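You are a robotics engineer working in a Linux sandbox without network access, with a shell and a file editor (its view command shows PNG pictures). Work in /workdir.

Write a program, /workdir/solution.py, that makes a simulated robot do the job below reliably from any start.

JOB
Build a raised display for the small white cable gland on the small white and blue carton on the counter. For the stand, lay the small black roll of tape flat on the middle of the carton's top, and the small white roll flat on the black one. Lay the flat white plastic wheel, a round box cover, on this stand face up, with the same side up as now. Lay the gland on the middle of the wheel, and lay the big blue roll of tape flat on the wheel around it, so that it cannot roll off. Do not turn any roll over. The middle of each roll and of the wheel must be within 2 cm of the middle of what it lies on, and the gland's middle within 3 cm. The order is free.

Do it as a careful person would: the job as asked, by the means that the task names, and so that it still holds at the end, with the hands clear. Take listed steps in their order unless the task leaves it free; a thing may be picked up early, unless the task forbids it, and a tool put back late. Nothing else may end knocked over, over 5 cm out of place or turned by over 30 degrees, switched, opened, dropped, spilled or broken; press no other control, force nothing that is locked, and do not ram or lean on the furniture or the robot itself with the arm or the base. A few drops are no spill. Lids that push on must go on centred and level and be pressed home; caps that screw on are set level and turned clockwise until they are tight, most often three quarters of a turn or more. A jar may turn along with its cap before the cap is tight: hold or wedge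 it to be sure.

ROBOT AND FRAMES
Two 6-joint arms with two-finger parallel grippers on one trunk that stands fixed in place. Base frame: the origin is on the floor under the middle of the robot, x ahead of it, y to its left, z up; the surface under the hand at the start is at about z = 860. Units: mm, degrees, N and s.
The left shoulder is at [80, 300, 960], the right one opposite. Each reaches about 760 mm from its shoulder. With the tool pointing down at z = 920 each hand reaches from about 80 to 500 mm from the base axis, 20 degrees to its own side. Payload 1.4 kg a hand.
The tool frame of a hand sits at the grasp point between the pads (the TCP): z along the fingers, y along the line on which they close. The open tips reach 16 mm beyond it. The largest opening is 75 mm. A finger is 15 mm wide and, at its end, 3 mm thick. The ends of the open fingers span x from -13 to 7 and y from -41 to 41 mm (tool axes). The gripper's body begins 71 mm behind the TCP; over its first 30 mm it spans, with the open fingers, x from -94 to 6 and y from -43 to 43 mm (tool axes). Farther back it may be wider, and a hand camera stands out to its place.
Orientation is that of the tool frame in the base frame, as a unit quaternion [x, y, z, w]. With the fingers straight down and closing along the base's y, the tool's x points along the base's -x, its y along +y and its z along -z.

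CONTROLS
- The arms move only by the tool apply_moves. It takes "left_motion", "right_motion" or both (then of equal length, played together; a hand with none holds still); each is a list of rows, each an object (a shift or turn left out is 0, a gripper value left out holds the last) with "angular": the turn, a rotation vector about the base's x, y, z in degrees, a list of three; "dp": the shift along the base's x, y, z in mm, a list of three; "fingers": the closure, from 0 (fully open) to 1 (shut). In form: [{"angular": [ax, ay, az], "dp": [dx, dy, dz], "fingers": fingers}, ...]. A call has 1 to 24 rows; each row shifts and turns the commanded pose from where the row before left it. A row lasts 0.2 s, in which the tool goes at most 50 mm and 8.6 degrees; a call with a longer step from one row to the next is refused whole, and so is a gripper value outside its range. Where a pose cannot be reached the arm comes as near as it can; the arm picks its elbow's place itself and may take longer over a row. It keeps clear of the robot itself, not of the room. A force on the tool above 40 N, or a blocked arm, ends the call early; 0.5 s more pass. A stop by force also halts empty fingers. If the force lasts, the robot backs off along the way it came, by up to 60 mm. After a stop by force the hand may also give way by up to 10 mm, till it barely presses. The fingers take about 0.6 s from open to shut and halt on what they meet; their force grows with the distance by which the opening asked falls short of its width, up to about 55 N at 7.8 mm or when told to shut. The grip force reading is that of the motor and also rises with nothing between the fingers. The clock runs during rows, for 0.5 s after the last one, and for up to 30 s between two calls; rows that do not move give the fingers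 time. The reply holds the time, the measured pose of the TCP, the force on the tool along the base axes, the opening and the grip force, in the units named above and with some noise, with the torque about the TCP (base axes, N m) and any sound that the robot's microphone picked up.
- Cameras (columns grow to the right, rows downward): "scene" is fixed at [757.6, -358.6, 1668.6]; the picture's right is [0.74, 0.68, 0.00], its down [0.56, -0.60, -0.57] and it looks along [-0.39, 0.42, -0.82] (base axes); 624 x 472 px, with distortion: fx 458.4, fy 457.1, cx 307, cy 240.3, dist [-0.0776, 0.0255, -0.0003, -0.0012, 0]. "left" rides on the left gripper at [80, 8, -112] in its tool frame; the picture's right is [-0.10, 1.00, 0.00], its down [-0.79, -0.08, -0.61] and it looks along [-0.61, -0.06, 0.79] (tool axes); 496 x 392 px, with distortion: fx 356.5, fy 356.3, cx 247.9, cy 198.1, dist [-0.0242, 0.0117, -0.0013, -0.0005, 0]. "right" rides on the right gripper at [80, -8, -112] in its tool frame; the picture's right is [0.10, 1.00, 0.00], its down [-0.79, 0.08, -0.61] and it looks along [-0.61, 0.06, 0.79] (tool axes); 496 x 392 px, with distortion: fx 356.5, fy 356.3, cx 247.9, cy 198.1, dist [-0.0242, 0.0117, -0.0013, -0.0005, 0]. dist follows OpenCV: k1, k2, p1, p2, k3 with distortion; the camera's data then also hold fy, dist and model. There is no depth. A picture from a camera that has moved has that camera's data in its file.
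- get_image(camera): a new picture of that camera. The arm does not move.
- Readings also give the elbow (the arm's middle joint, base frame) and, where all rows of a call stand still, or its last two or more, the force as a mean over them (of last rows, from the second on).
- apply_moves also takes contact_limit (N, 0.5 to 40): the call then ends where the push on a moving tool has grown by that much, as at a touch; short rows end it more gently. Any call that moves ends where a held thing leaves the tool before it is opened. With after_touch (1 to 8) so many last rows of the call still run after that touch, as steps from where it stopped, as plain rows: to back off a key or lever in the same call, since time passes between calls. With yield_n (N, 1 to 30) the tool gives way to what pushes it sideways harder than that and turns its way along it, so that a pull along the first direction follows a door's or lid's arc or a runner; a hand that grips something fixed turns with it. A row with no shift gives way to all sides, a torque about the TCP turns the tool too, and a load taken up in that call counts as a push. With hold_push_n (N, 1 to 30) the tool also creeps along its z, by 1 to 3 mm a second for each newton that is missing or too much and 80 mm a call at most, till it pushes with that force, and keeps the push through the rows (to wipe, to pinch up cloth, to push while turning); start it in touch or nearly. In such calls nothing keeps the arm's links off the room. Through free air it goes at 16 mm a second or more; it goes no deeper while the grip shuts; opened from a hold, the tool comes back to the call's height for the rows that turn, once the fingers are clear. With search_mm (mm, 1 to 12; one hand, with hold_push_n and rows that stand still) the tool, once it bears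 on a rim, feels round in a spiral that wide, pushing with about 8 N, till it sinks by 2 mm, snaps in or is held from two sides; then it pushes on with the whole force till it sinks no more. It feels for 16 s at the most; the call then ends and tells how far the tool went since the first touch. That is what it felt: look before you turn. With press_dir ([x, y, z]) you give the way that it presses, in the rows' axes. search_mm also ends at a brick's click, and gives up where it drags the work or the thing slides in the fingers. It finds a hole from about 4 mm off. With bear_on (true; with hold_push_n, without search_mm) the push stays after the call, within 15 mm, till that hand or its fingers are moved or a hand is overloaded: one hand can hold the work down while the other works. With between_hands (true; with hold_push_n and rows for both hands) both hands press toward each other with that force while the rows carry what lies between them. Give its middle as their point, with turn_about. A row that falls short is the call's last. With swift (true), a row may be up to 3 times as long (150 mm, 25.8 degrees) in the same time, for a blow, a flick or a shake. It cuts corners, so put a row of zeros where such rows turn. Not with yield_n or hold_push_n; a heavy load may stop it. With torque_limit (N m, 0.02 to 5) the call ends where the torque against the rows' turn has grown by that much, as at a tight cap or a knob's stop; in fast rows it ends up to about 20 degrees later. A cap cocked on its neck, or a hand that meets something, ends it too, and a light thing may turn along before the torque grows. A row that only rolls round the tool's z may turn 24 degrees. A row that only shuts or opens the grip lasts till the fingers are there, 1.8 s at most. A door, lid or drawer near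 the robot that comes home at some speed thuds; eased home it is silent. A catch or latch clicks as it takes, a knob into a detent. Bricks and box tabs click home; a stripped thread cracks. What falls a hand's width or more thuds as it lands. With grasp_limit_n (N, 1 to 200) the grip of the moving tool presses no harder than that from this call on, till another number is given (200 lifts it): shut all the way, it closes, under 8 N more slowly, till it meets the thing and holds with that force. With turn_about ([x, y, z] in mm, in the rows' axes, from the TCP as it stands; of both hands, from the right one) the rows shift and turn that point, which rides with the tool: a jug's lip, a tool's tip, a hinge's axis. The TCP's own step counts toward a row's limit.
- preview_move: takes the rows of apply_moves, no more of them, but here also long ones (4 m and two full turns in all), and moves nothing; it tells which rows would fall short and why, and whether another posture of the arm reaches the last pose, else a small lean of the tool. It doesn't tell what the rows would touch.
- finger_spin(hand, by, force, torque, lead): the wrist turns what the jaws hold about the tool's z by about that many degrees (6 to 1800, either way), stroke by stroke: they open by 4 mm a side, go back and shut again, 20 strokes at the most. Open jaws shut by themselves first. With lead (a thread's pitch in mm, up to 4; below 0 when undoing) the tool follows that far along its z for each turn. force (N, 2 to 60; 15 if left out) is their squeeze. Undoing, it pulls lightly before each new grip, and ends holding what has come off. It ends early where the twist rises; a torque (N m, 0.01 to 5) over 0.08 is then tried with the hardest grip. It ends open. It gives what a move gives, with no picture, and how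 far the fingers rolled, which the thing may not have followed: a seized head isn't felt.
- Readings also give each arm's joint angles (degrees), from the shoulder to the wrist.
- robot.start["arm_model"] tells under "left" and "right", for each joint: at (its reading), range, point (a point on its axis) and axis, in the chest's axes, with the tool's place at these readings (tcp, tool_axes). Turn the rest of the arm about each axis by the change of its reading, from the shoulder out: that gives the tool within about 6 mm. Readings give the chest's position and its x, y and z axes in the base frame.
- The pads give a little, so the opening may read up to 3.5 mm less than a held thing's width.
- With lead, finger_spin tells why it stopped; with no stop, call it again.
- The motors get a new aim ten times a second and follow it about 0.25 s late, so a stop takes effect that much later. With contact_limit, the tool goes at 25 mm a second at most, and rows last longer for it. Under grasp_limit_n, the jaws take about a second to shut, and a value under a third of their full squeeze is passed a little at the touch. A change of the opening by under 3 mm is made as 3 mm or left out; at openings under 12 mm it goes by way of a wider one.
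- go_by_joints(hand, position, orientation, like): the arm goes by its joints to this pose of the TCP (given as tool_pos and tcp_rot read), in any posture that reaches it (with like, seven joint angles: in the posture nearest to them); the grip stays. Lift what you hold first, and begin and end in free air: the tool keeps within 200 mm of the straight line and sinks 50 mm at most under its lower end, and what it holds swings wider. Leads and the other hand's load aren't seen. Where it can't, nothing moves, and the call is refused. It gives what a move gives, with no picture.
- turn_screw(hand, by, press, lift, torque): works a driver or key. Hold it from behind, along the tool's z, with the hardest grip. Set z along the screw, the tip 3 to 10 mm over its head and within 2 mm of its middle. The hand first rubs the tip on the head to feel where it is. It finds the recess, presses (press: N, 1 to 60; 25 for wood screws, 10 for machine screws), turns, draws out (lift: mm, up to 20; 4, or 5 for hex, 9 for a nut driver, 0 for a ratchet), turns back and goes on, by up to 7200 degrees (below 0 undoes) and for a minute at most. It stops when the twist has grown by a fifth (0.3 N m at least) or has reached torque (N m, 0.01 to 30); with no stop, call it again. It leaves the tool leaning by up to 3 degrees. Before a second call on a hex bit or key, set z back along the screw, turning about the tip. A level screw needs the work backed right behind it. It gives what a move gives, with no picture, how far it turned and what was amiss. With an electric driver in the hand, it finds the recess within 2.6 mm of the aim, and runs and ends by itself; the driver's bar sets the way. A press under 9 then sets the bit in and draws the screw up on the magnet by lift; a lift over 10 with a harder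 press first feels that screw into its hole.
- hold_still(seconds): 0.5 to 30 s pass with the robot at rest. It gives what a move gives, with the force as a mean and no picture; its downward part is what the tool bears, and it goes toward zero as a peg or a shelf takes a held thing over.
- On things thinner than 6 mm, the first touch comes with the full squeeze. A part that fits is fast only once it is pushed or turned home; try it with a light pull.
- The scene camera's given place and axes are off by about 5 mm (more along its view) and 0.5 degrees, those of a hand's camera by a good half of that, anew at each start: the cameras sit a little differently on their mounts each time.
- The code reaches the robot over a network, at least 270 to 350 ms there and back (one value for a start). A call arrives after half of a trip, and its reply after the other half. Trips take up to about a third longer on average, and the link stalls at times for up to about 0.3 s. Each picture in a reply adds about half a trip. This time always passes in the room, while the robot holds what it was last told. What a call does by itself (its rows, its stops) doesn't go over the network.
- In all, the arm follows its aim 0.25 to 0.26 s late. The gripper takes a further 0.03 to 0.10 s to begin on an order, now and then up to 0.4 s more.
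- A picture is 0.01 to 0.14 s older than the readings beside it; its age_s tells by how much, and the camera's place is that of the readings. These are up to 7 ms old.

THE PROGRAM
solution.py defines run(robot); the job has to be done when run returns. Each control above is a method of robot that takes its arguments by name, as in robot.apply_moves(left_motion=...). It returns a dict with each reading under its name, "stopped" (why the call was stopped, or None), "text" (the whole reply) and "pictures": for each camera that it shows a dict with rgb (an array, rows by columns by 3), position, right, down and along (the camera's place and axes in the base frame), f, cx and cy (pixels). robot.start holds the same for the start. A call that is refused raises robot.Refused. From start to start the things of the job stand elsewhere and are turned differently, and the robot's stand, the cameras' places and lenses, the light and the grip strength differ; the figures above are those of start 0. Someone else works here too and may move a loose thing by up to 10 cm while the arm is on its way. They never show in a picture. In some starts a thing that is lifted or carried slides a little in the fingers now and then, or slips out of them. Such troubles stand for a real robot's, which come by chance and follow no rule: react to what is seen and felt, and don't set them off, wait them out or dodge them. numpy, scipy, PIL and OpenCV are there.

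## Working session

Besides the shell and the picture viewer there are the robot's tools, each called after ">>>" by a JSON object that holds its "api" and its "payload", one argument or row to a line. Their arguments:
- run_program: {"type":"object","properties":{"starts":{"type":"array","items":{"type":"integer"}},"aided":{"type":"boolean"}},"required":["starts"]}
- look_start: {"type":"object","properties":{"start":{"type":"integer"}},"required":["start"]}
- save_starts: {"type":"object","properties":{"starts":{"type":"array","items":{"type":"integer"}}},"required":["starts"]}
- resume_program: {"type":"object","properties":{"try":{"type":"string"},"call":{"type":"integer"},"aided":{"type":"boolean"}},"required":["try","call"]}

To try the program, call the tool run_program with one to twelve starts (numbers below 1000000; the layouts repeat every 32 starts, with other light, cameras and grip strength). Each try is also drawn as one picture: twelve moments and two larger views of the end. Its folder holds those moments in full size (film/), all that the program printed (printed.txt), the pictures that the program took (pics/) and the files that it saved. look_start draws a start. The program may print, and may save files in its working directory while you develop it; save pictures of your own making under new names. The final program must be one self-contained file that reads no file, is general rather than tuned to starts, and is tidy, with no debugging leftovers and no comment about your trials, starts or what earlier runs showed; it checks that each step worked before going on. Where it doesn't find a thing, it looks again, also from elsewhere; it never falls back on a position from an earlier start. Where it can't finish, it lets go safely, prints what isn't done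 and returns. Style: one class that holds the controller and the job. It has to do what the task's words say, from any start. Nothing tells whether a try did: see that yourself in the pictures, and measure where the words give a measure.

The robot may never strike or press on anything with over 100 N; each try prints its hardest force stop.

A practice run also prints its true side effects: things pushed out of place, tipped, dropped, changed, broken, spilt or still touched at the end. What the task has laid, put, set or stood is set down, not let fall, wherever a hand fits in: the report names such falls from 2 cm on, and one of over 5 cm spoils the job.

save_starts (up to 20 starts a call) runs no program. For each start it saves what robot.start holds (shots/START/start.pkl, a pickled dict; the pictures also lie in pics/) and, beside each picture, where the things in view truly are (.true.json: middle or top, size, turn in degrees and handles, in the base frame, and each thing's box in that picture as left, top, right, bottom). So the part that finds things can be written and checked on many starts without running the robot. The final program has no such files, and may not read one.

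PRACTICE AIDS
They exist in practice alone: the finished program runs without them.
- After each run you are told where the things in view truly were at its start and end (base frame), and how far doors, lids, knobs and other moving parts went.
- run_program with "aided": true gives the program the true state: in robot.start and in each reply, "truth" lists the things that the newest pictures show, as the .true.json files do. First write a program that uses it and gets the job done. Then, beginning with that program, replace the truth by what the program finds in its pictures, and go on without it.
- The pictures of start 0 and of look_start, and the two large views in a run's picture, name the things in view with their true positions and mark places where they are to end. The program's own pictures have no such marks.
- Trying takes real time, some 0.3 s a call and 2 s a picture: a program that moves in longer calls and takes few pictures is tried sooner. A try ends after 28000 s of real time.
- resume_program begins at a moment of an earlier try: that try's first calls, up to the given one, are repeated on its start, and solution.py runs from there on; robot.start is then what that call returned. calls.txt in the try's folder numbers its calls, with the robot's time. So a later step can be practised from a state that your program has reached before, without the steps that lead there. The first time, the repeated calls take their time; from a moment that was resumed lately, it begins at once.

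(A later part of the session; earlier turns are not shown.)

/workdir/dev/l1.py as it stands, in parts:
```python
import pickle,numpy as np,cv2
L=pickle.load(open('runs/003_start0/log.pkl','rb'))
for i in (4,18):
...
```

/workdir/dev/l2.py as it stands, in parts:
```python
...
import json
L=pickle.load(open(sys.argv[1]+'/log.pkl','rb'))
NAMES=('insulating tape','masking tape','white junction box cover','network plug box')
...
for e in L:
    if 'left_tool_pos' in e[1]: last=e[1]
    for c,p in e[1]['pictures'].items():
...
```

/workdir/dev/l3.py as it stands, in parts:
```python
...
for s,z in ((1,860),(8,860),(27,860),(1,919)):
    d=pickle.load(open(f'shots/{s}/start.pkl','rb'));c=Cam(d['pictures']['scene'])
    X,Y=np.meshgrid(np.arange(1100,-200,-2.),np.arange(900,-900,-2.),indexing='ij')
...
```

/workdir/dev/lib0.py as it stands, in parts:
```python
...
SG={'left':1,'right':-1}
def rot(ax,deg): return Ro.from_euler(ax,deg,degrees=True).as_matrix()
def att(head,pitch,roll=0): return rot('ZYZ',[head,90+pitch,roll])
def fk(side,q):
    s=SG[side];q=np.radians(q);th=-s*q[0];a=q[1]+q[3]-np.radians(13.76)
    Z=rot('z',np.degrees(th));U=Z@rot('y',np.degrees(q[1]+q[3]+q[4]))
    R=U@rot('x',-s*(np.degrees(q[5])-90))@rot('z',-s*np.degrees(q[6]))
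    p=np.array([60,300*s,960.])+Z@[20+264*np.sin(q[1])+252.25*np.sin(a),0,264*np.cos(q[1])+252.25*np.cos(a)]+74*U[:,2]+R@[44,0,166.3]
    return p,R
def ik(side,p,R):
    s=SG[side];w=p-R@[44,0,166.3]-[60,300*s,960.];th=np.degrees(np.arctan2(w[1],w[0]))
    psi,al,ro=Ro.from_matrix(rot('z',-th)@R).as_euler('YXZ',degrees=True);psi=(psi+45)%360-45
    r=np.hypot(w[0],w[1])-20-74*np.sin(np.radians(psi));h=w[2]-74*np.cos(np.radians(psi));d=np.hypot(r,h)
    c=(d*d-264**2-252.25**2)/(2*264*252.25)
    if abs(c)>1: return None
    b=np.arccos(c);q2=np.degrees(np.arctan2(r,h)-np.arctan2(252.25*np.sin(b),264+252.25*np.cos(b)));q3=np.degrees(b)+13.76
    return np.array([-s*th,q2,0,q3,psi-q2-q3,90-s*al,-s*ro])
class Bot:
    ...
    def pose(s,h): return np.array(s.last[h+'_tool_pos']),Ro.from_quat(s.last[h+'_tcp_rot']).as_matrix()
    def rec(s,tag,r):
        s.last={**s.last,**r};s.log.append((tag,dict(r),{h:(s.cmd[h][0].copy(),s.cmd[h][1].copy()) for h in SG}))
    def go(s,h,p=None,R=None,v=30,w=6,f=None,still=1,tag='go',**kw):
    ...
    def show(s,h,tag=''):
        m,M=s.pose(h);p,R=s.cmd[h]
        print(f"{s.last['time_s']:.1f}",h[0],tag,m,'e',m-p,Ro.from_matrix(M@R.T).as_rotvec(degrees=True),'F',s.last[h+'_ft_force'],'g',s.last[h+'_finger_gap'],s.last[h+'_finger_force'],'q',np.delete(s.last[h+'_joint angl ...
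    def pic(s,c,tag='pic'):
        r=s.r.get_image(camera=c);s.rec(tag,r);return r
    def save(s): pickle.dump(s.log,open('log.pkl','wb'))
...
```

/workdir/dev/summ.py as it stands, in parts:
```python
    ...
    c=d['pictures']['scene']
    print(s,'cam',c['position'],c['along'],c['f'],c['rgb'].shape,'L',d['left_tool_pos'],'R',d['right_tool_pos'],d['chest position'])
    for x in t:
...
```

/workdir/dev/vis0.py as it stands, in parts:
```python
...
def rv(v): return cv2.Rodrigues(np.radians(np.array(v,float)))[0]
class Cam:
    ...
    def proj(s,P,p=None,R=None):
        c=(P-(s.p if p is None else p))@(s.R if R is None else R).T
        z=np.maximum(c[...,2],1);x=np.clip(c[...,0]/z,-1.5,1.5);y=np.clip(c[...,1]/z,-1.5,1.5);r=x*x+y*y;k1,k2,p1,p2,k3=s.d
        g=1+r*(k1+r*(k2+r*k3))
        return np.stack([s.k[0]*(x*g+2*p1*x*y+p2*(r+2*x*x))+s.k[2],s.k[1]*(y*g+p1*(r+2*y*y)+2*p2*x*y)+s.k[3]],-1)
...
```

View /workdir/viz/a.png

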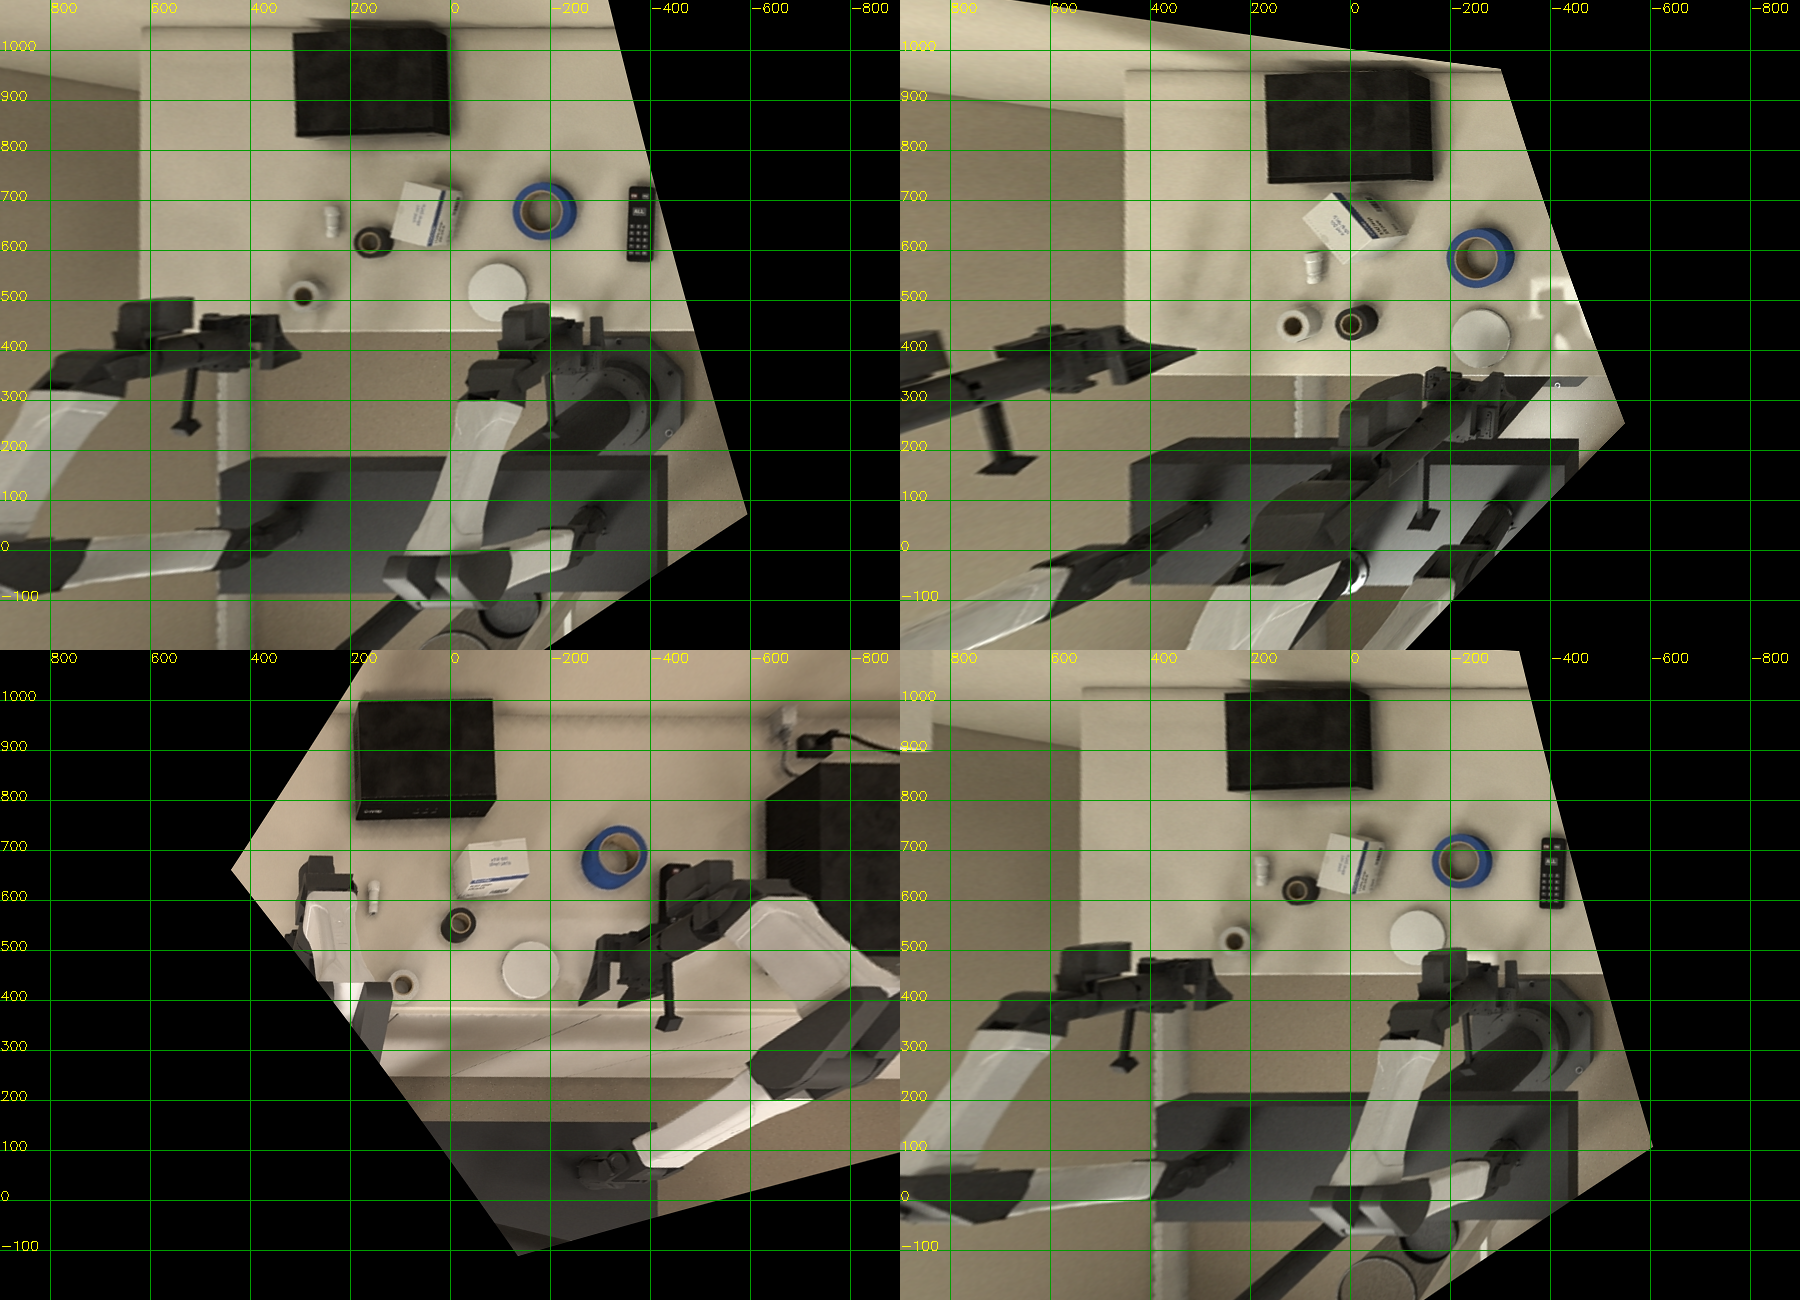

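```bash
cd /workdir; cat >> dev/lib0.py <<'E'
LO=np.array([-140,-80,0,20,-86,5,-115]);HI=np.array([160,112,0,170,86,175,115])
def okq(q): return q is not None and (q>=LO).all() and (q<=HI).all()
def jgo(s,h,q,v=40,w=7.5,f=None,still=1,tag='jgo',quiet=False,**kw):
    p0,R0=s.cmd[h];q0=ik(h,p0,R0);q=np.array(q,float)
    n=1
    while True:
        P=[(p0,R0)]+[fk(h,q0+(q-q0)*k/n) for k in range(1,n+1)]
        rows=[{'dp':(b[0]-a[0]).tolist(),'angular':Ro.from_matrix(b[1]@a[1].T).as_rotvec(degrees=True).tolist()} for a,b in zip(P,P[1:])]
        if all(np.linalg.norm(r['dp'])<v and np.linalg.norm(r['angular'])<w for r in rows): break
        n+=1
    rows+=[{'dp':[0,0,0]} for i in range(still)]
    if f is not None: rows[0]['fingers']=f
    s.cmd[h]=P[-1]
    for i in range(0,len(rows),24):
        r=s.r.apply_moves(**{h+'_motion':rows[i:i+24]},**kw);s.rec(tag,r)
        odd=[l for l in r['text'].split('\n') if not l.startswith(('left_','right_','chest','time_s')) and 'joints allow' not in l]
        if odd: print('   ',odd)
        if r['stopped'] or 'out of reach' in r['text']: s.cmd[h]=s.pose(h);break
    if not quiet: s.show(h,tag)
    return r
Bot.jgo=jgo
PARK=[-45,-5,0,100,65,90,0]
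E
cat > dev/e2.py <<'E'
def run(robot):
    b=Bot(robot);rng=np.random.default_rng(1)
    for h in SG: b.go(h,b.cmd[h][0]+[0,0,100])
    for h in SG: b.jgo(h,PARK)
    b.pic('scene')
    T=[np.array(t['centre']) for t in robot.start['truth'] if t['name'] in('insulating tape','masking tape','white junction box cover','network plug box')]
    for h,s in SG.items():
        n=0;b.jgo(h,[10,10,0,80,60,90,0])
        while n<32:
            q=np.array([rng.uniform(-5,65),rng.uniform(-10,80),0,rng.uniform(30,140),rng.uniform(-60,85),90+rng.normal()*28,rng.normal()*(20 if n%3 else 70)])
            if not okq(q): continue
            p,R=fk(h,q)
            cp=p+R@[80,8*s,-112]
            if p[0]<300 or not 975<p[2]<1120 or cp[2]<975 or R[2,2]>0: continue
            c=[R.T@(t-cp) for t in T];al=np.array([-.61,-.06*s,.79]);dn=np.array([-.79,-.08*s,-.61]);ri=np.array([-.1*s,1,0])
            vis=[(x@al>100) and x@al<450 and -.45<x@dn/(x@al)<.25 and abs(x@ri/(x@al))<(.55 if x@dn/(x@al)<-.15 else .2) for x in c]
            if sum(vis)<2: continue
            b.jgo(h,q,quiet=True);b.pic(h);n+=1
        b.jgo(h,[10,10,0,80,60,90,0]);b.jgo(h,PARK)
    b.save()
E
cat dev/lib0.py dev/e2.py > solution.py
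```

```text
(no output)
```

>>> {"api": "run_program", "payload": {
  "starts": [2,10],
  "aided": true
}}

```text
start 2: the program ran to its end; ended at 241 s after 139 calls; force stops 0; side effects: none; picture: runs/004_start2/film.png
truly, at the start (base frame, mm): insulating tape middle [474.0, 46.0, 869.0], turned -146.0 degrees; network plug box middle [581.0, 24.0, 890.0], turned -85.0 degrees; insulating tape middle [455.0, 187.0, 869.0], turned 12.0 degrees; white junction box cover middle [420.0, -120.0, 863.0], turned -90.0 degrees; cable gland middle [568.0, 200.0, 870.0], turned -91.0 degrees; masking tape middle [581.0, -168.0, 872.0], turned -153.0 degrees; gland nut middle [538.0, 201.0, 868.0], turned -91.0 degrees; remote control middle [555.0, -406.0, 871.0], turned -92.0 degrees; remote all views button middle [580.0, -407.0, 882.0], slid to -0.0 (shut 0.0, open 2.0); remote power button middle [610.0, -397.0, 882.0], slid to -0.0 (shut 0.0, open 2.0); remote view button middle [610.0, -419.0, 882.0], slid to -0.0 (shut 0.0, open 2.0); left cupboard left door middle [372.0, 343.0, 448.0], turned to 0.0 degrees (shut 0.0, open 95.0)
truly, at the end (base frame, mm): insulating tape middle [474.0, 46.0, 869.0], turned -146.0 degrees; network plug box middle [581.0, 24.0, 890.0], turned -85.0 degrees; insulating tape middle [455.0, 187.0, 869.0], turned 12.0 degrees; white junction box cover middle [420.0, -120.0, 863.0], turned -90.0 degrees; cable gland middle [568.0, 200.0, 870.0], turned -91.0 degrees; masking tape middle [581.0, -168.0, 872.0], turned -153.0 degrees; remote forward button middle [499.0, -417.0, 882.0], slid to -0.0 (shut 0.0, open 1.0); remote play button middle [499.0, -404.0, 882.0], slid to -0.0 (shut 0.0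, open 1.0); remote plus button middle [512.0, -417.0, 882.0], slid to -0.0 (shut 0.0, open 1.0); remote zero button middle [512.0, -404.0, 882.0], slid to -0.0 (shut 0.0, open 1.0); remote nine button middle [525.0, -418.0, 882.0], slid to -0.0 (shut 0.0, open 1.0); remote eight button middle [525.0, -405.0, 882.0], slid to -0.0 (shut 0.0, open 1.0); remote six button middle [538.0, -418.0, 882.0], slid to -0.0 (shut 0.0, open 1.0); remote three button middle [551.0, -419.0, 882.0], slid to -0.0 (shut 0.0, open 1.0); remote control middle [555.0, -406.0, 871.0], turned -92.0 degrees; remote all views button middle [580.0, -407.0, 882.0], slid to -0.0 (shut 0.0, open 2.0)
truly, parts that move: remote all views button slides from 0 (shut) to 2 (open) mm: -0 at the start, -0 to -0 on the way, -0 at the end; remote power button slides from 0 (shut) to 2 (open) mm: -0 at the start, -0 to -0 on the way, -0 at the end; remote view button slides from 0 (shut) to 2 (open) mm: -0 at the start, -0 to -0 on the way, -0 at the end; left cupboard left door turns from 0 (shut) to 95 (open) degrees: 0 at the start, 0 to 0 on the way, 0 at the end; remote one button slides from 0 (shut) to 1 (open) mm: -0 at the start, -0 to -0 on the way, -0 at the end; remote play button slides from 0 (shut) to 1 (open) mm: -0 at the start, -0 to -0 on the way, -0 at the end; remote rewind button slides from 0 (shut) to 1 (open) mm: -0 at the start, -0 to -0 on the way, -0 at the end; remote forward button slides from 0 (shut) to 1 (open) mm: -0 at the start, -0 to -0 on the way, -0 at the end
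1.7 l go [397.1 297.9 982.7] e [-1.1 -1.  -3.9] [ 0.   0.6 -0.1] F [-3.2, 0.0, -3.2] g 75.0 0.1 q [ 0.4 24.8 73.7 81.7 90.  -0.3]
3.6 r go [ 398.9 -300.1  979.5] e [ 0.   0.4 -5.4] [-0.   0.6  0.1] F [0.3, 0.3, -1.9] g 75.0 0.1 q [ 0.2 25.1 74.  81.  90.4 -0.2]
6.0 l jgo [ 264.3  502.8 1020. ] e [ 1.3 -0.2 -0.6] [-0.5  0.7 -0.5] F [2.7, 1.4, 3.2] g 75.0 0.1 q [-44.8  -4.1  99.2  65.7  90.   -0.4]
8.5 r jgo [ 262.7 -503.8 1019.9] e [-0.3 -0.8 -0.7] [0.2 0.5 0.4] F [1.5, -1.2, 1.8] g 75.0 0.0 q [-45.1  -4.5  99.6  65.3  90.1  -0.4]
12.2 l jgo [ 444.5  233.3 1047.5] e [-2.4  1.5 -2.4] [-0.1  0.5  0.4] F [-3.8, 0.5, -3.1] g 75.0 0.0 q [ 9.8  9.7 80.8 59.9 90.   0.3]
116.7 l jgo [ 446.8  230.4 1051.8] e [-0.1 -1.4  1.9] [-0.3 -0.1 -0.9] F [-3.6, -0.5, -3.0] g 75.0 0.0 q [10.  10.  79.7 60.1 89.4 -0.6]
119.7 l jgo [ 264.2  504.9 1019.4] e [ 1.2  1.9 -1.2] [ 0.1  0.1 -0.6] F [3.7, 1.7, 2.7] g 75.0 0.0 q [-45.   -4.5  99.9  64.7  90.   -0.6]
122.8 r jgo [ 443.6 -232.4 1049.7] e [-3.3 -0.6 -0.2] [ 0.2  0.2 -0.2] F [-4.2, -0.9, -1.9] g 75.0 0.1 q [ 9.9  9.5 80.6 60.1 89.9  0.3]
237.3 r jgo [ 447.6 -232.1 1050.9] e [ 0.7 -0.3  1. ] [-0.6 -0.4  0.5] F [-3.3, -0.7, -2.6] g 75.0 0.1 q [10.2  9.8 80.2 59.6 90.4 -0.6]
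240.3 r jgo [ 266.7 -504.4 1019.6] e [ 3.7 -1.4 -1. ] [-0.2  0.3  0.6] F [1.7, -1.8, 1.2] g 75.0 0.0 q [-44.5  -4.2  99.5  64.8  90.2  -0.2]

start 10: the program ran to its end; ended at 242 s after 139 calls; force stops 0; side effects: none; picture: runs/004_start10/film.png
truly, at the start (base frame, mm): insulating tape middle [464.0, 17.0, 869.0], turned -32.0 degrees; network plug box middle [587.0, 80.0, 890.0], turned 74.0 degrees; insulating tape middle [483.0, 171.0, 869.0], turned -52.0 degrees; white junction box cover middle [470.0, -120.0, 863.0], turned -90.0 degrees; cable gland middle [618.0, 200.0, 870.0], turned -91.0 degrees; masking tape middle [686.0, -266.0, 872.0], turned 150.0 degrees; gland nut middle [588.0, 201.0, 868.0], turned -91.0 degrees; remote control middle [605.0, -406.0, 871.0], turned -92.0 degrees; remote all views button middle [630.0, -407.0, 882.0], slid to -0.0 (shut 0.0, open 2.0); remote power button middle [660.0, -397.0, 882.0], slid to -0.0 (shut 0.0, open 2.0); remote view button middle [660.0, -419.0, 882.0], slid to -0.0 (shut 0.0, open 2.0); left cupboard left door middle [422.0, 342.0, 448.0], turned to 0.0 degrees (shut 0.0, open 95.0)
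truly, at the end (base frame, mm): insulating tape middle [464.0, 17.0, 869.0], turned -32.0 degrees; network plug box middle [587.0, 80.0, 890.0], turned 74.0 degrees; insulating tape middle [483.0, 171.0, 869.0], turned -52.0 degrees; white junction box cover middle [470.0, -120.0, 863.0], turned -90.0 degrees; cable gland middle [618.0, 200.0, 870.0], turned -91.0 degrees; masking tape middle [686.0, -266.0, 872.0], turned 150.0 degrees; remote forward button middle [549.0, -417.0, 882.0], slid to -0.0 (shut 0.0, open 1.0); remote plus button middle [562.0, -417.0, 882.0], slid to -0.0 (shut 0.0, open 1.0); remote nine button middle [575.0, -418.0, 882.0], slid to -0.0 (shut 0.0, open 1.0); remote six button middle [588.0, -418.0, 882.0], slid to -0.0 (shut 0.0, open 1.0); remote three button middle [601.0, -419.0, 882.0], slid to -0.0 (shut 0.0, open 1.0); remote control middle [605.0, -406.0, 871.0], turned -92.0 degrees; first camera lead middle [-110.0, -564.0, 948.0]; remote all views button middle [630.0, -407.0, 882.0], slid to -0.0 (shut 0.0, open 2.0); remote view button middle [660.0, -419.0, 882.0], slid to -0.0 (shut 0.0, open 2.0); remote power button middle [660.0, -397.0, 882.0], slid to -0.0 (shut 0.0, open 2.0)
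truly, parts that move: remote all views button slides from 0 (shut) to 2 (open) mm: -0 at the start, -0 to -0 on the way, -0 at the end; remote power button slides from 0 (shut) to 2 (open) mm: -0 at the start, -0 to -0 on the way, -0 at the end; remote view button slides from 0 (shut) to 2 (open) mm: -0 at the start, -0 to -0 on the way, -0 at the end; left cupboard left door turns from 0 (shut) to 95 (open) degrees: 0 at the start, 0 to 0 on the way, 0 at the end; remote seven button slides from 0 (shut) to 1 (open) mm: -0 at the start, -0 to -0 on the way, -0 at the end; remote play button slides from 0 (shut) to 1 (open) mm: -0 at the start, -0 to -0 on the way, -0 at the end; remote rewind button slides from 0 (shut) to 1 (open) mm: -0 at the start, -0 to -0 on the way, -0 at the end; remote forward button slides from 0 (shut) to 1 (open) mm: -0 at the start, -0 to -0 on the way, -0 at the end
1.7 l go [396.7 299.  981.5] e [-1.5 -0.1 -5.1] [ 0.   0.7 -0.1] F [-1.4, -0.8, -3.4] g 75.1 0.1 q [ 0.4 24.8 74.  81.5 90.3 -0.3]
3.5 r go [ 399.2 -304.2  982.7] e [ 0.2 -1.2 -2.9] [ 0.   0.1 -0.1] F [-0.9, -0.1, -1.4] g 75.1 0.1 q [-0.5 24.8 73.6 81.3 90.3 -0.4]
6.0 l jgo [ 262.   498.6 1021. ] e [-1.  -4.4  0.4] [-0.3  0.4 -0.1] F [-0.2, -0.4, -0.6] g 75.1 0.1 q [-44.5  -5.3 100.2  65.6  90.2   0.3]
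8.4 r jgo [ 262.1 -501.6 1019.6] e [-0.9  1.4 -1. ] [0.3 0.4 0.4] F [3.1, -2.1, 1.7] g 75.1 0.1 q [-44.9  -5.1 100.2  65.3  90.   -0.3]
12.0 l jgo [ 440.9  232.6 1048.8] e [-6.   0.8 -1.1] [-0.2  0.4  0.2] F [-4.9, 0.6, -2.9] g 75.1 0.1 q [10.   8.8 81.5 60.  89.9  0.2]
123.2 l jgo [ 445.9  232.6 1050.1] e [-1.   0.8  0.2] [ 0.2 -0.4  0.2] F [-4.7, -0.4, -2.9] g 75.1 0.1 q [10.   9.3 80.9 59.3 90.4  0.1]
126.3 l jgo [ 266.3  502.9 1022.5] e [ 3.3 -0.1  1.9] [ 0.2 -0.1 -0.6] F [3.5, 2.4, 3.0] g 75.1 0.1 q [-44.4  -4.6  99.2  65.2  90.1   0. ]
129.4 r jgo [ 442.3 -233.7 1049.2] e [-4.6 -1.9 -0.7] [ 0.1  0.  -0.6] F [-7.3, -0.6, -5.0] g 75.1 0.0 q [ 9.8  8.8 81.5 59.7 90.1  0.3]
238.5 r jgo [ 448.7 -229.8 1050.4] e [1.8 2.  0.5] [0.5 0.1 0.4] F [-3.2, -0.2, -3.2] g 75.1 0.1 q [10.  10.5 79.3 60.2 89.4  0. ]
241.6 r jgo [ 267.  -502.3 1019.8] e [ 4.   0.7 -0.8] [-0.3  0.1  0.7] F [3.9, -1.5, 2.2] g 75.1 0.0 q [-44.1  -4.7  99.9  64.6  90.3   0.1]
```

```bash
cd /workdir; (python3 dev/l2.py runs/004_start2 > /tmp/p2.txt &  python3 dev/l2.py runs/004_start10 > /tmp/p10.txt; wait); cat > dev/l4.py <<'E'
import pickle,sys;sys.path.insert(0,'dev')
from vis0 import *
from lib0 import fk,SG
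from scipy.optimize import least_squares
np.set_printoptions(precision=2,suppress=True,linewidth=170)
IDX=[0,1,3,4,5,6]
def pts(h,q):
    s=SG[h];q=np.radians(q);a=q[1]+q[3]-np.radians(13.76)
    return np.sin(q[1]),np.sin(a),np.sin(q[1]+q[3]+q[4])
def model(h,q,x,mode,dq=None):
    q=np.array(q,float);p0,R0=fk(h,q);qq=q.copy();qq[IDX]+=x[:6]
    if 'flex' in mode:
        s2,s3,s4=pts(h,q);p,R=p0,R0
        r=np.hypot(p[0]-60,p[1]-300*SG[h]);com=p-R@[40,0,100];rc=np.hypot(com[0]-60,com[1]-300*SG[h])-20
        t4=(rc-264*s2-252*s3)/100*.8;t3=(rc-264*s2)/100*1.4+s3*1.3;t2=rc/100*1.4+264*s2/100*2+s3*1.3
        qq[1]+=x[12]*t2*.1;qq[3]+=x[13]*t3*.1;qq[4]+=x[14]*t4*.1
    if 'lash' in mode: qq[IDX]+=x[15:21]*np.sign(dq[IDX])
    p,R=fk(h,qq)
    if 'tool' in mode: p=p+R@x[6:9];R=R@rv(x[9:12])
    if 'base' in mode: p=p+x[21:24]
    if 'len' in mode:
        s2,s3,s4=pts(h,q);Z=rv([0,0,-SG[h]*q[0]]);a=np.radians(q[1]+q[3]-13.76)
        p=p+Z@(x[24]*np.array([s2,0,np.cos(np.radians(q[1]))])+x[25]*np.array([s3,0,np.cos(a)]))
    if 'tilt' in mode:
        D=rv([x[26],x[27],0]);b=np.array([60,300*SG[h],900]);p=b+D@(p-b);R=D@R
    return np.r_[p-p0,Ro.from_matrix(R@R0.T).as_rotvec(degrees=True)]
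if __name__=='__main__':
  for run in sys.argv[1:]:
    D=pickle.load(open(run+'/poses.pkl','rb'))
    for h in SG:
        d=[e for e in D if e[0]==h];dq=[np.array(b[1])-a[1] for a,b in zip(d[:1]+d,d)]
        k=[i for i,e in enumerate(d) if e[5]>.6 and e[6][:3].max()<1.2]
        X=np.array([d[i][4] for i in k]);print(run,h,len(k),'mean',X.mean(0),'sd',X.std(0))
        for mode in ('','tool','tool flex','tool flex lash','tool flex lash base len tilt'):
            def res(x): return np.array([model(h,d[i][1],x,mode,dq[i])-d[i][4] for i in k])
            f=least_squares(lambda x:np.r_[(res(x)/[1,1,1,.25,.25,.25]).ravel(),x/np.r_[[3]*6,[3]*3,[.5]*3,[3]*3,[1]*6,[4]*5,[1]*2]],np.zeros(28),loss='soft_l1')
            r=res(f.x);print('  ',mode,'| mad',1.48*np.median(abs(r),0))
            if 'lash' in mode: print('      ',f.x[:6],f.x[6:12],f.x[12:15],f.x[15:21],f.x[21:])
E
python3 dev/l4.py runs/004_start2 runs/004_start10
```

```text
runs/004_start2 left 32 mean [-1.03  5.29 -3.33  2.62  0.8  -0.17] sd [2.17 2.97 3.   0.33 0.64 0.35]
    | mad [1.18 1.81 1.59 0.2  0.26 0.18]
   tool | mad [1.74 1.45 1.43 0.17 0.26 0.18]
   tool flex | mad [1.48 1.52 0.95 0.19 0.27 0.16]
   tool flex lash | mad [1.25 1.36 1.03 0.17 0.26 0.21]
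       [ 0.21  1.27 -3.28  2.56  1.77 -0.73] [ 2.28  0.28  1.88  0.   -0.02  0.01] [-0.08  2.72  2.53] [-0.17  0.06  0.09  0.   -0.09  0.02] [0. 0. 0. 0. 0. 0. 0.]
   tool flex lash base len tilt | mad [0.89 0.7  0.73 0.14 0.15 0.12]
       [ 0.46 -0.27  1.05  1.57  1.72 -0.48] [ 3.85  0.17  1.55 -0.   -0.17  0.01] [ 0.48 -1.41  7.13] [-0.13 -0.01  0.01 -0.01 -0.09  0.01] [ 4.17  0.08  1.68  1.58  2.74  0.12 -0.07]
runs/004_start2 right 31 mean [ 1.12 -8.26 -4.04 -3.09  2.02  0.42] sd [3.43 3.25 4.19 0.78 0.97 0.34]
    | mad [2.51 3.43 2.31 0.39 0.89 0.35]
   tool | mad [1.94 3.61 2.47 0.41 0.85 0.32]
   tool flex | mad [1.85 2.77 1.38 0.47 0.54 0.35]
   tool flex lash | mad [1.62 1.81 1.88 0.28 0.52 0.3 ]
       [-0.18  2.15 -4.68  3.88  1.39 -1.25] [ 0.69 -1.91  4.03 -0.21  0.24  0.  ] [-0.53  3.46  7.4 ] [-0.23 -0.1  -0.14 -0.11 -0.14 -0.02] [0. 0. 0. 0. 0. 0. 0.]
   tool flex lash base len tilt | mad [1.62 0.74 1.02 0.25 0.56 0.16]
       [ 0.5   0.57  0.18  3.11  1.15 -0.4 ] [ 2.   -2.12  0.3  -0.35  0.21  0.03] [-0.03 -1.32  5.95] [-0.19 -0.1  -0.11 -0.04 -0.16 -0.06] [10.89 -2.35 -0.6   0.17  0.22 -0.58 -0.48]
runs/004_start10 left 27 mean [-4.18  5.34  0.32  0.64  1.74 -0.01] sd [2.36 3.27 2.37 0.62 0.43 0.28]
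    | mad [1.13 1.86 1.53 0.19 0.14 0.19]
   tool | mad [0.97 1.65 1.07 0.27 0.17 0.26]
   tool flex | mad [0.8  1.68 0.79 0.24 0.14 0.26]
   tool flex lash | mad [0.78 1.16 0.87 0.14 0.13 0.21]
       [-0.66  0.58 -1.7   2.14 -0.51 -0.43] [ 1.58 -1.68 -1.46 -0.05  0.12  0.04] [0.03 1.3  1.81] [-0.19 -0.02  0.03 -0.05 -0.07 -0.04] [0. 0. 0. 0. 0. 0. 0.]
   tool flex lash base len tilt | mad [0.78 0.65 0.77 0.13 0.12 0.16]
       [-0.25 -0.39  0.41  1.76 -0.44 -0.03] [ 2.01 -1.86 -1.85  0.05  0.05  0.03] [ 0.3  -0.57  2.45] [-0.14 -0.02  0.   -0.05 -0.06 -0.05] [ 3.17  2.17 -0.13  0.97  1.55  0.2  -0.01]
runs/004_start10 right 31 mean [ 3.03 -4.94 -6.2  -1.94  2.57 -0.42] sd [2.72 2.98 2.79 0.69 0.44 0.23]
    | mad [2.08 3.4  1.53 0.42 0.29 0.22]
   tool | mad [1.57 2.85 1.86 0.39 0.26 0.22]
   tool flex | mad [1.31 3.12 0.76 0.41 0.24 0.19]
   tool flex lash | mad [0.94 1.59 0.77 0.4  0.18 0.19]
       [-0.72  2.19 -5.48  3.94  0.19 -0.26] [-2.56  0.73  4.52 -0.27 -0.15 -0.02] [-0.45  5.48  0.35] [-0.25 -0.02  0.01 -0.01 -0.07 -0.01] [0. 0. 0. 0. 0. 0. 0.]
   tool flex lash base len tilt | mad [0.69 0.54 0.58 0.23 0.14 0.11]
       [-0.03 -0.6  -0.51  3.46  0.23  0.45] [-1.6   1.15  2.18 -0.27 -0.25 -0.01] [0.42 0.6  1.18] [-0.15 -0.03 -0.01 -0.01 -0.07 -0.03] [ 9.34 -1.12 -1.46  0.84  1.99 -0.52  0.22]
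```

```bash
cd /workdir; cat > dev/l5.py <<'E'
import pickle,sys;sys.path.insert(0,'dev')
from vis0 import *
from lib0 import fk,SG
cams=[]
for run in ('runs/004_start2','runs/004_start10'):
    L=pickle.load(open(run+'/log.pkl','rb'));D=pickle.load(open(run+'/poses.pkl','rb'))
    tr=L[0][1]['truth'];last=None
    for e in L[1:]:
        if 'left_tool_pos' in e[1]: last=e[1]
        for c,p in e[1]['pictures'].items():
            for d in D:
                if d[0]==c and d[1]==last[c+'_joint angles'] and d[5]>.7:
                    cam=Cam(p);Dm=rv(d[4][3:]);cam.p=d[2]+Dm@(cam.p-d[2])+d[4][:3];cam.R=cam.R@Dm.T;cams.append((cam,tr,c))
def best(name,k,off,n,z):
    out=[]
    for cam,tr,c in cams:
        t=[t for t in tr if t['name']==name][k];P=np.array([t['centre'][0]+off[0],t['centre'][1]+off[1],z]);u=cam.proj(P)
        if 60<u[0]<436 and 50<u[1]<150 or (180<u[0]<320 and 50<u[1]<280): out.append((np.linalg.norm(P-cam.p),cam,P,t))
    out.sort(key=lambda a:a[0]);return out[:n]
def rect(cam,P,half,k):
    g=np.arange(-half*k,half*k)/k;X,Y=np.meshgrid(P[0]-g,P[1]-g,indexing='ij')
    im=cv2.remap(cam.rgb[:,:,::-1],cam.proj(np.stack([X,Y,0*X+P[2]],-1)).astype(np.float32),None,cv2.INTER_CUBIC)
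    for i in range(0,2*half+1,10): cv2.line(im,(0,i*k),(12 if (i-half)%50 else 30,i*k),(0,0,255));cv2.line(im,(i*k,0),(i*k,12 if (i-half)%50 else 30),(0,0,255))
    cv2.drawMarker(im,(half*k,half*k),(0,0,255),0,8);cv2.putText(im,str((cam.p-P).round()),(40,half*k*2-8),0,.5,(0,0,255));return cv2.resize(im,(400,400))
rows=[]
rows.append([rect(c,P,40,5) for _,c,P,t in best('cable gland',0,(0,0),4,869.5)])
rows.append([rect(c,P,40,5) for _,c,P,t in best('white junction box cover',0,(-70,0),4,860)])
rows.append([rect(c,P,40,5) for _,c,P,t in best('insulating tape',1,(0,0),2,879)]+[rect(c,P,70,3) for _,c,P,t in best('masking tape',0,(0,0),2,885)])
cv2.imwrite('viz/a.png',np.vstack([np.hstack(r) for r in rows]))
# carton side
c,P,t=best('network plug box',0,(0,0),3,890)[0][1:]
R=rv([0,0,t['yaw']]);sg=np.sign((R.T@(c.p-P))[1])
for x in(-30,30):
    z=np.arange(855,926,.5);u=c.proj(np.array([np.r_[(P+R@[x,35*sg,0])[:2],k] for k in z])).astype(np.float32)
    v=cv2.remap(c.rgb,u[None],None,1)[0].astype(int);b=v[:,2]-v[:,0];k=b>(b.max()+np.median(b))/2;print(z[k].min(),z[k].max())
E
python3 dev/l5.py
```

```text
908.5 919.5
910.0 920.0
```

View /workdir/viz/a.png

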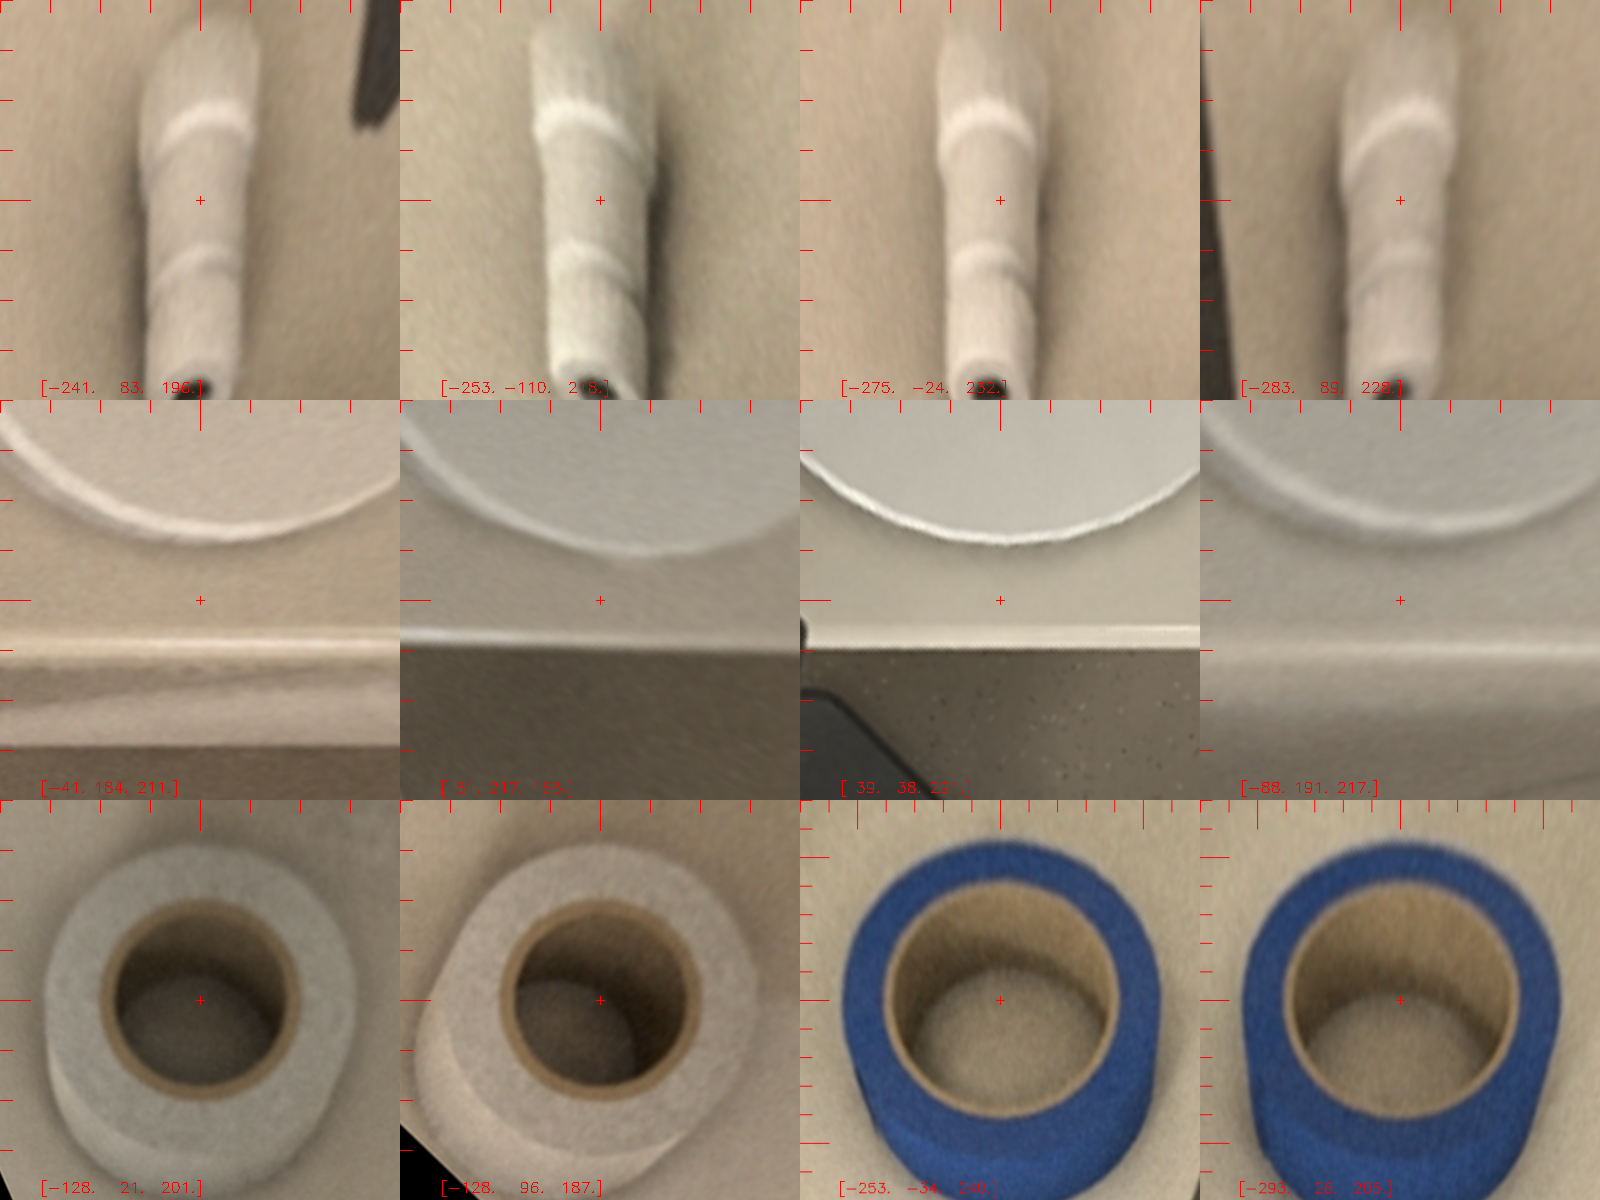

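```bash
cd /workdir; cat > dev/l6.py <<'E'
import pickle,sys;sys.path.insert(0,'dev')
from vis0 import *
L=pickle.load(open('runs/003_start0/log.pkl','rb'))
last=None
for e in L[1:]:
    if 'left_tool_pos' in e[1]: last=e[1]
    if 'right' in e[1]['pictures']: p=e[1]['pictures']['right'];r=last
c=Cam(p);T=np.array(r['right_tool_pos']);R=Ro.from_quat(r['right_tcp_rot']).as_matrix()
c.p=R.T@(c.p-T);c.R=c.R@R;k=4
ims=[]
for plane in('x','y','y2'):
    Z,A=np.meshgrid(np.arange(-100*k,25*k)/k,np.arange(-90*k,90*k)/k if plane=='x' else np.arange(-70*k,20*k)/k,indexing='ij')
    P=np.stack([0*A+6.5,A,Z],-1) if plane=='x' else np.stack([A,0*A+(37.5 if plane=='y' else -37.5),Z],-1)
    im=cv2.remap(c.rgb[:,:,::-1],c.proj(P).astype(np.float32),None,1);im=(255*(im/255)**.5).astype(np.uint8)
    for i in range(0,im.shape[0],10*k): cv2.line(im,(0,i),(2000,i),(0,120,0));cv2.putText(im,str(i//k-100),(0,i),0,.4,(0,0,255))
    for i in range(0,im.shape[1],10*k): cv2.line(im,(i,0),(i,2000),(0,120,0));cv2.putText(im,str(int(A[0,i])),(i,490),0,.4,(0,0,255))
    ims.append(im)
cv2.imwrite('viz/a.png',np.hstack(ims))
E
python3 dev/l6.py
cat >> dev/lib0.py <<'E'
IDX=[0,1,3,4,5,6]
def rvm(v): return cv2.Rodrigues(np.radians(np.array(v,float)))[0]
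def tfk(h,q,x):
    q=np.array(q,float);p,R=fk(h,q);qq=q.copy();qq[IDX]+=x[:6]
    a=np.radians(q[1]+q[3]-13.76);s2,s3=np.sin(np.radians(q[1])),np.sin(a)
    com=p-R@[40,0,100];rc=np.hypot(com[0]-60,com[1]-300*SG[h])-20
    t4=(rc-264*s2-252*s3)/100*.8;t3=(rc-264*s2)/100*1.4+s3*1.3;t2=rc/100*1.4+264*s2/100*2+s3*1.3
    qq[1]+=x[12]*t2*.1;qq[3]+=x[13]*t3*.1;qq[4]+=x[14]*t4*.1
    p,R=fk(h,qq);p=p+R@x[6:9]+x[21:24];R=R@rvm(x[9:12])
    p=p+rvm([0,0,-SG[h]*q[0]])@(x[24]*np.array([s2,0,np.cos(np.radians(q[1]))])+x[25]*np.array([s3,0,np.cos(a)]))
    D=rvm([x[26],x[27],0]);b=np.array([60,300*SG[h],900]);return b+D@(p-b),D@R
CAL={'left':np.array([0.46,-0.27,1.05,1.57,1.72,-0.48,3.85,0.17,1.55,0,-0.17,0.01,0.48,-1.41,7.13,0,0,0,0,0,0,4.17,0.08,1.68,1.58,2.74,0.12,-0.07]),
 'right':np.array([0.5,0.57,0.18,3.11,1.15,-0.4,2.,-2.12,0.3,-0.35,0.21,0.03,-0.03,-1.32,5.95,0,0,0,0,0,0,10.89,-2.35,-0.6,0.17,0.22,-0.58,-0.48])}
def true(s,h): return tfk(h,ik(h,*s.pose(h)),CAL[h])
def inv(h,p,R):
    a,A=np.array(p,float),R
    for i in range(4):
        q=ik(h,a,A)
        if q is None: print('no ik',p);return None
        t,T=tfk(h,q,CAL[h]);a=a+p-t;A=R@T.T@A
    return a,A
def tgo(s,h,p,R,joint=False,settle=0,tag='',**kw):
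    a,A=inv(h,np.array(p,float),R);sh=s.show;s.show=lambda *a:None
    r=s.jgo(h,ik(h,a,A),**kw) if joint else s.go(h,a,A,**kw)
    for i in range(settle):
        e=a-s.pose(h)[0]
        if np.linalg.norm(e)<1: break
        r=s.go(h,s.cmd[h][0]+.8*e)
    s.show=sh;t,T=s.true(h)
    print(f"{s.last['time_s']:.0f}",h[0],tag,t,'e',t-p,Ro.from_matrix(T@R.T).as_rotvec(degrees=True),'F',s.last[h+'_ft_force'],'g',s.last[h+'_finger_gap'],s.last[h+'_finger_force'])
    return r
def see(s,name,*cams):
    for c in cams:
        r=s.pic(c)
    print('      ',[(t['centre'],t['tilt'],t['yaw']) for t in r['truth'] if t['name']==name])
def azim(h,p): return np.degrees(np.arctan2(p[1]-300*SG[h],p[0]-60))
Bot.true=true;Bot.tgo=tgo;Bot.see=see
E
cat > dev/e3.py <<'E'
def run(robot):
    b=Bot(robot);Z=np.array([0,0,1.])
    for h in SG: b.go(h,b.cmd[h][0]+[0,0,100])
    b.jgo('right',PARK)
    h='left';C=np.array([581,24,920.])
    for c,top in(([474,46,879.],939),([455,187,879.],958)):
        c=np.array(c);R=att(azim(h,c),42);d=rot('z',azim(h,c))[:,0];g=c-6*d
        b.tgo(h,g+90*Z-30*d,R,True,tag='hover');b.pic(h)
        b.tgo(h,g+35*Z,R,settle=2);b.pic(h)
        b.tgo(h,g,R,v=10,settle=3,tag='at');b.pic(h)
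        r=b.go(h,f=1,still=4,grasp_limit_n=25)
        b.tgo(h,g+40*Z,R,v=15);b.see('insulating tape',h)
        R=att(azim(h,C),42);d=rot('z',azim(h,C))[:,0];g=np.array([*C[:2],top])-6*d
        b.tgo(h,[*b.true(h)[0][:2],top+40],b.true(h)[1])
        b.tgo(h,g+35*Z-20*d,R,True,settle=1);b.see('insulating tape','scene',h)
        b.tgo(h,g+8*Z,R,v=10,settle=2);b.see('insulating tape',h)
        for k in(4,1,-2,-5): b.tgo(h,g+k*Z,R,tag=str(k))
        b.go(h,f=0,still=4);b.tgo(h,g+50*Z-20*d,R,v=15);b.see('insulating tape',h)
    # camera against the counter
    c=np.array([540,330,920.]);R=att(azim(h,c),25)
    b.tgo(h,c+60*Z,R,True)
    for z in(920,910,905,900,895,890,885):
        b.tgo(h,[*c[:2],z],R,v=10,tag='cam %d'%z)
    b.tgo(h,c+60*Z,R);b.jgo(h,PARK)
    # wheel
    h='right';R=att(0,80);W=np.array([420,-120,867.])
    b.tgo(h,W+[45,0,80],R,True,f=.1);b.pic(h)
    for z in(890,882,879,876,873,870): b.tgo(h,[W[0]+65,W[1],z],R,v=10,tag='down %d'%z)
    b.tgo(h,[W[0]+65,W[1],877],R,settle=2);b.pic(h)
    for x in(40,20,0): b.tgo(h,[W[0]+x,W[1],877],R,v=5,tag='pull');b.see('white junction box cover',h)
    b.tgo(h,[W[0]+10,W[1],877],R);b.tgo(h,[W[0]+10,W[1],980],R);b.jgo(h,PARK);b.see('white junction box cover','scene')
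    b.save()
E
cat dev/lib0.py dev/e3.py > solution.py
```

```text
(no output)
```

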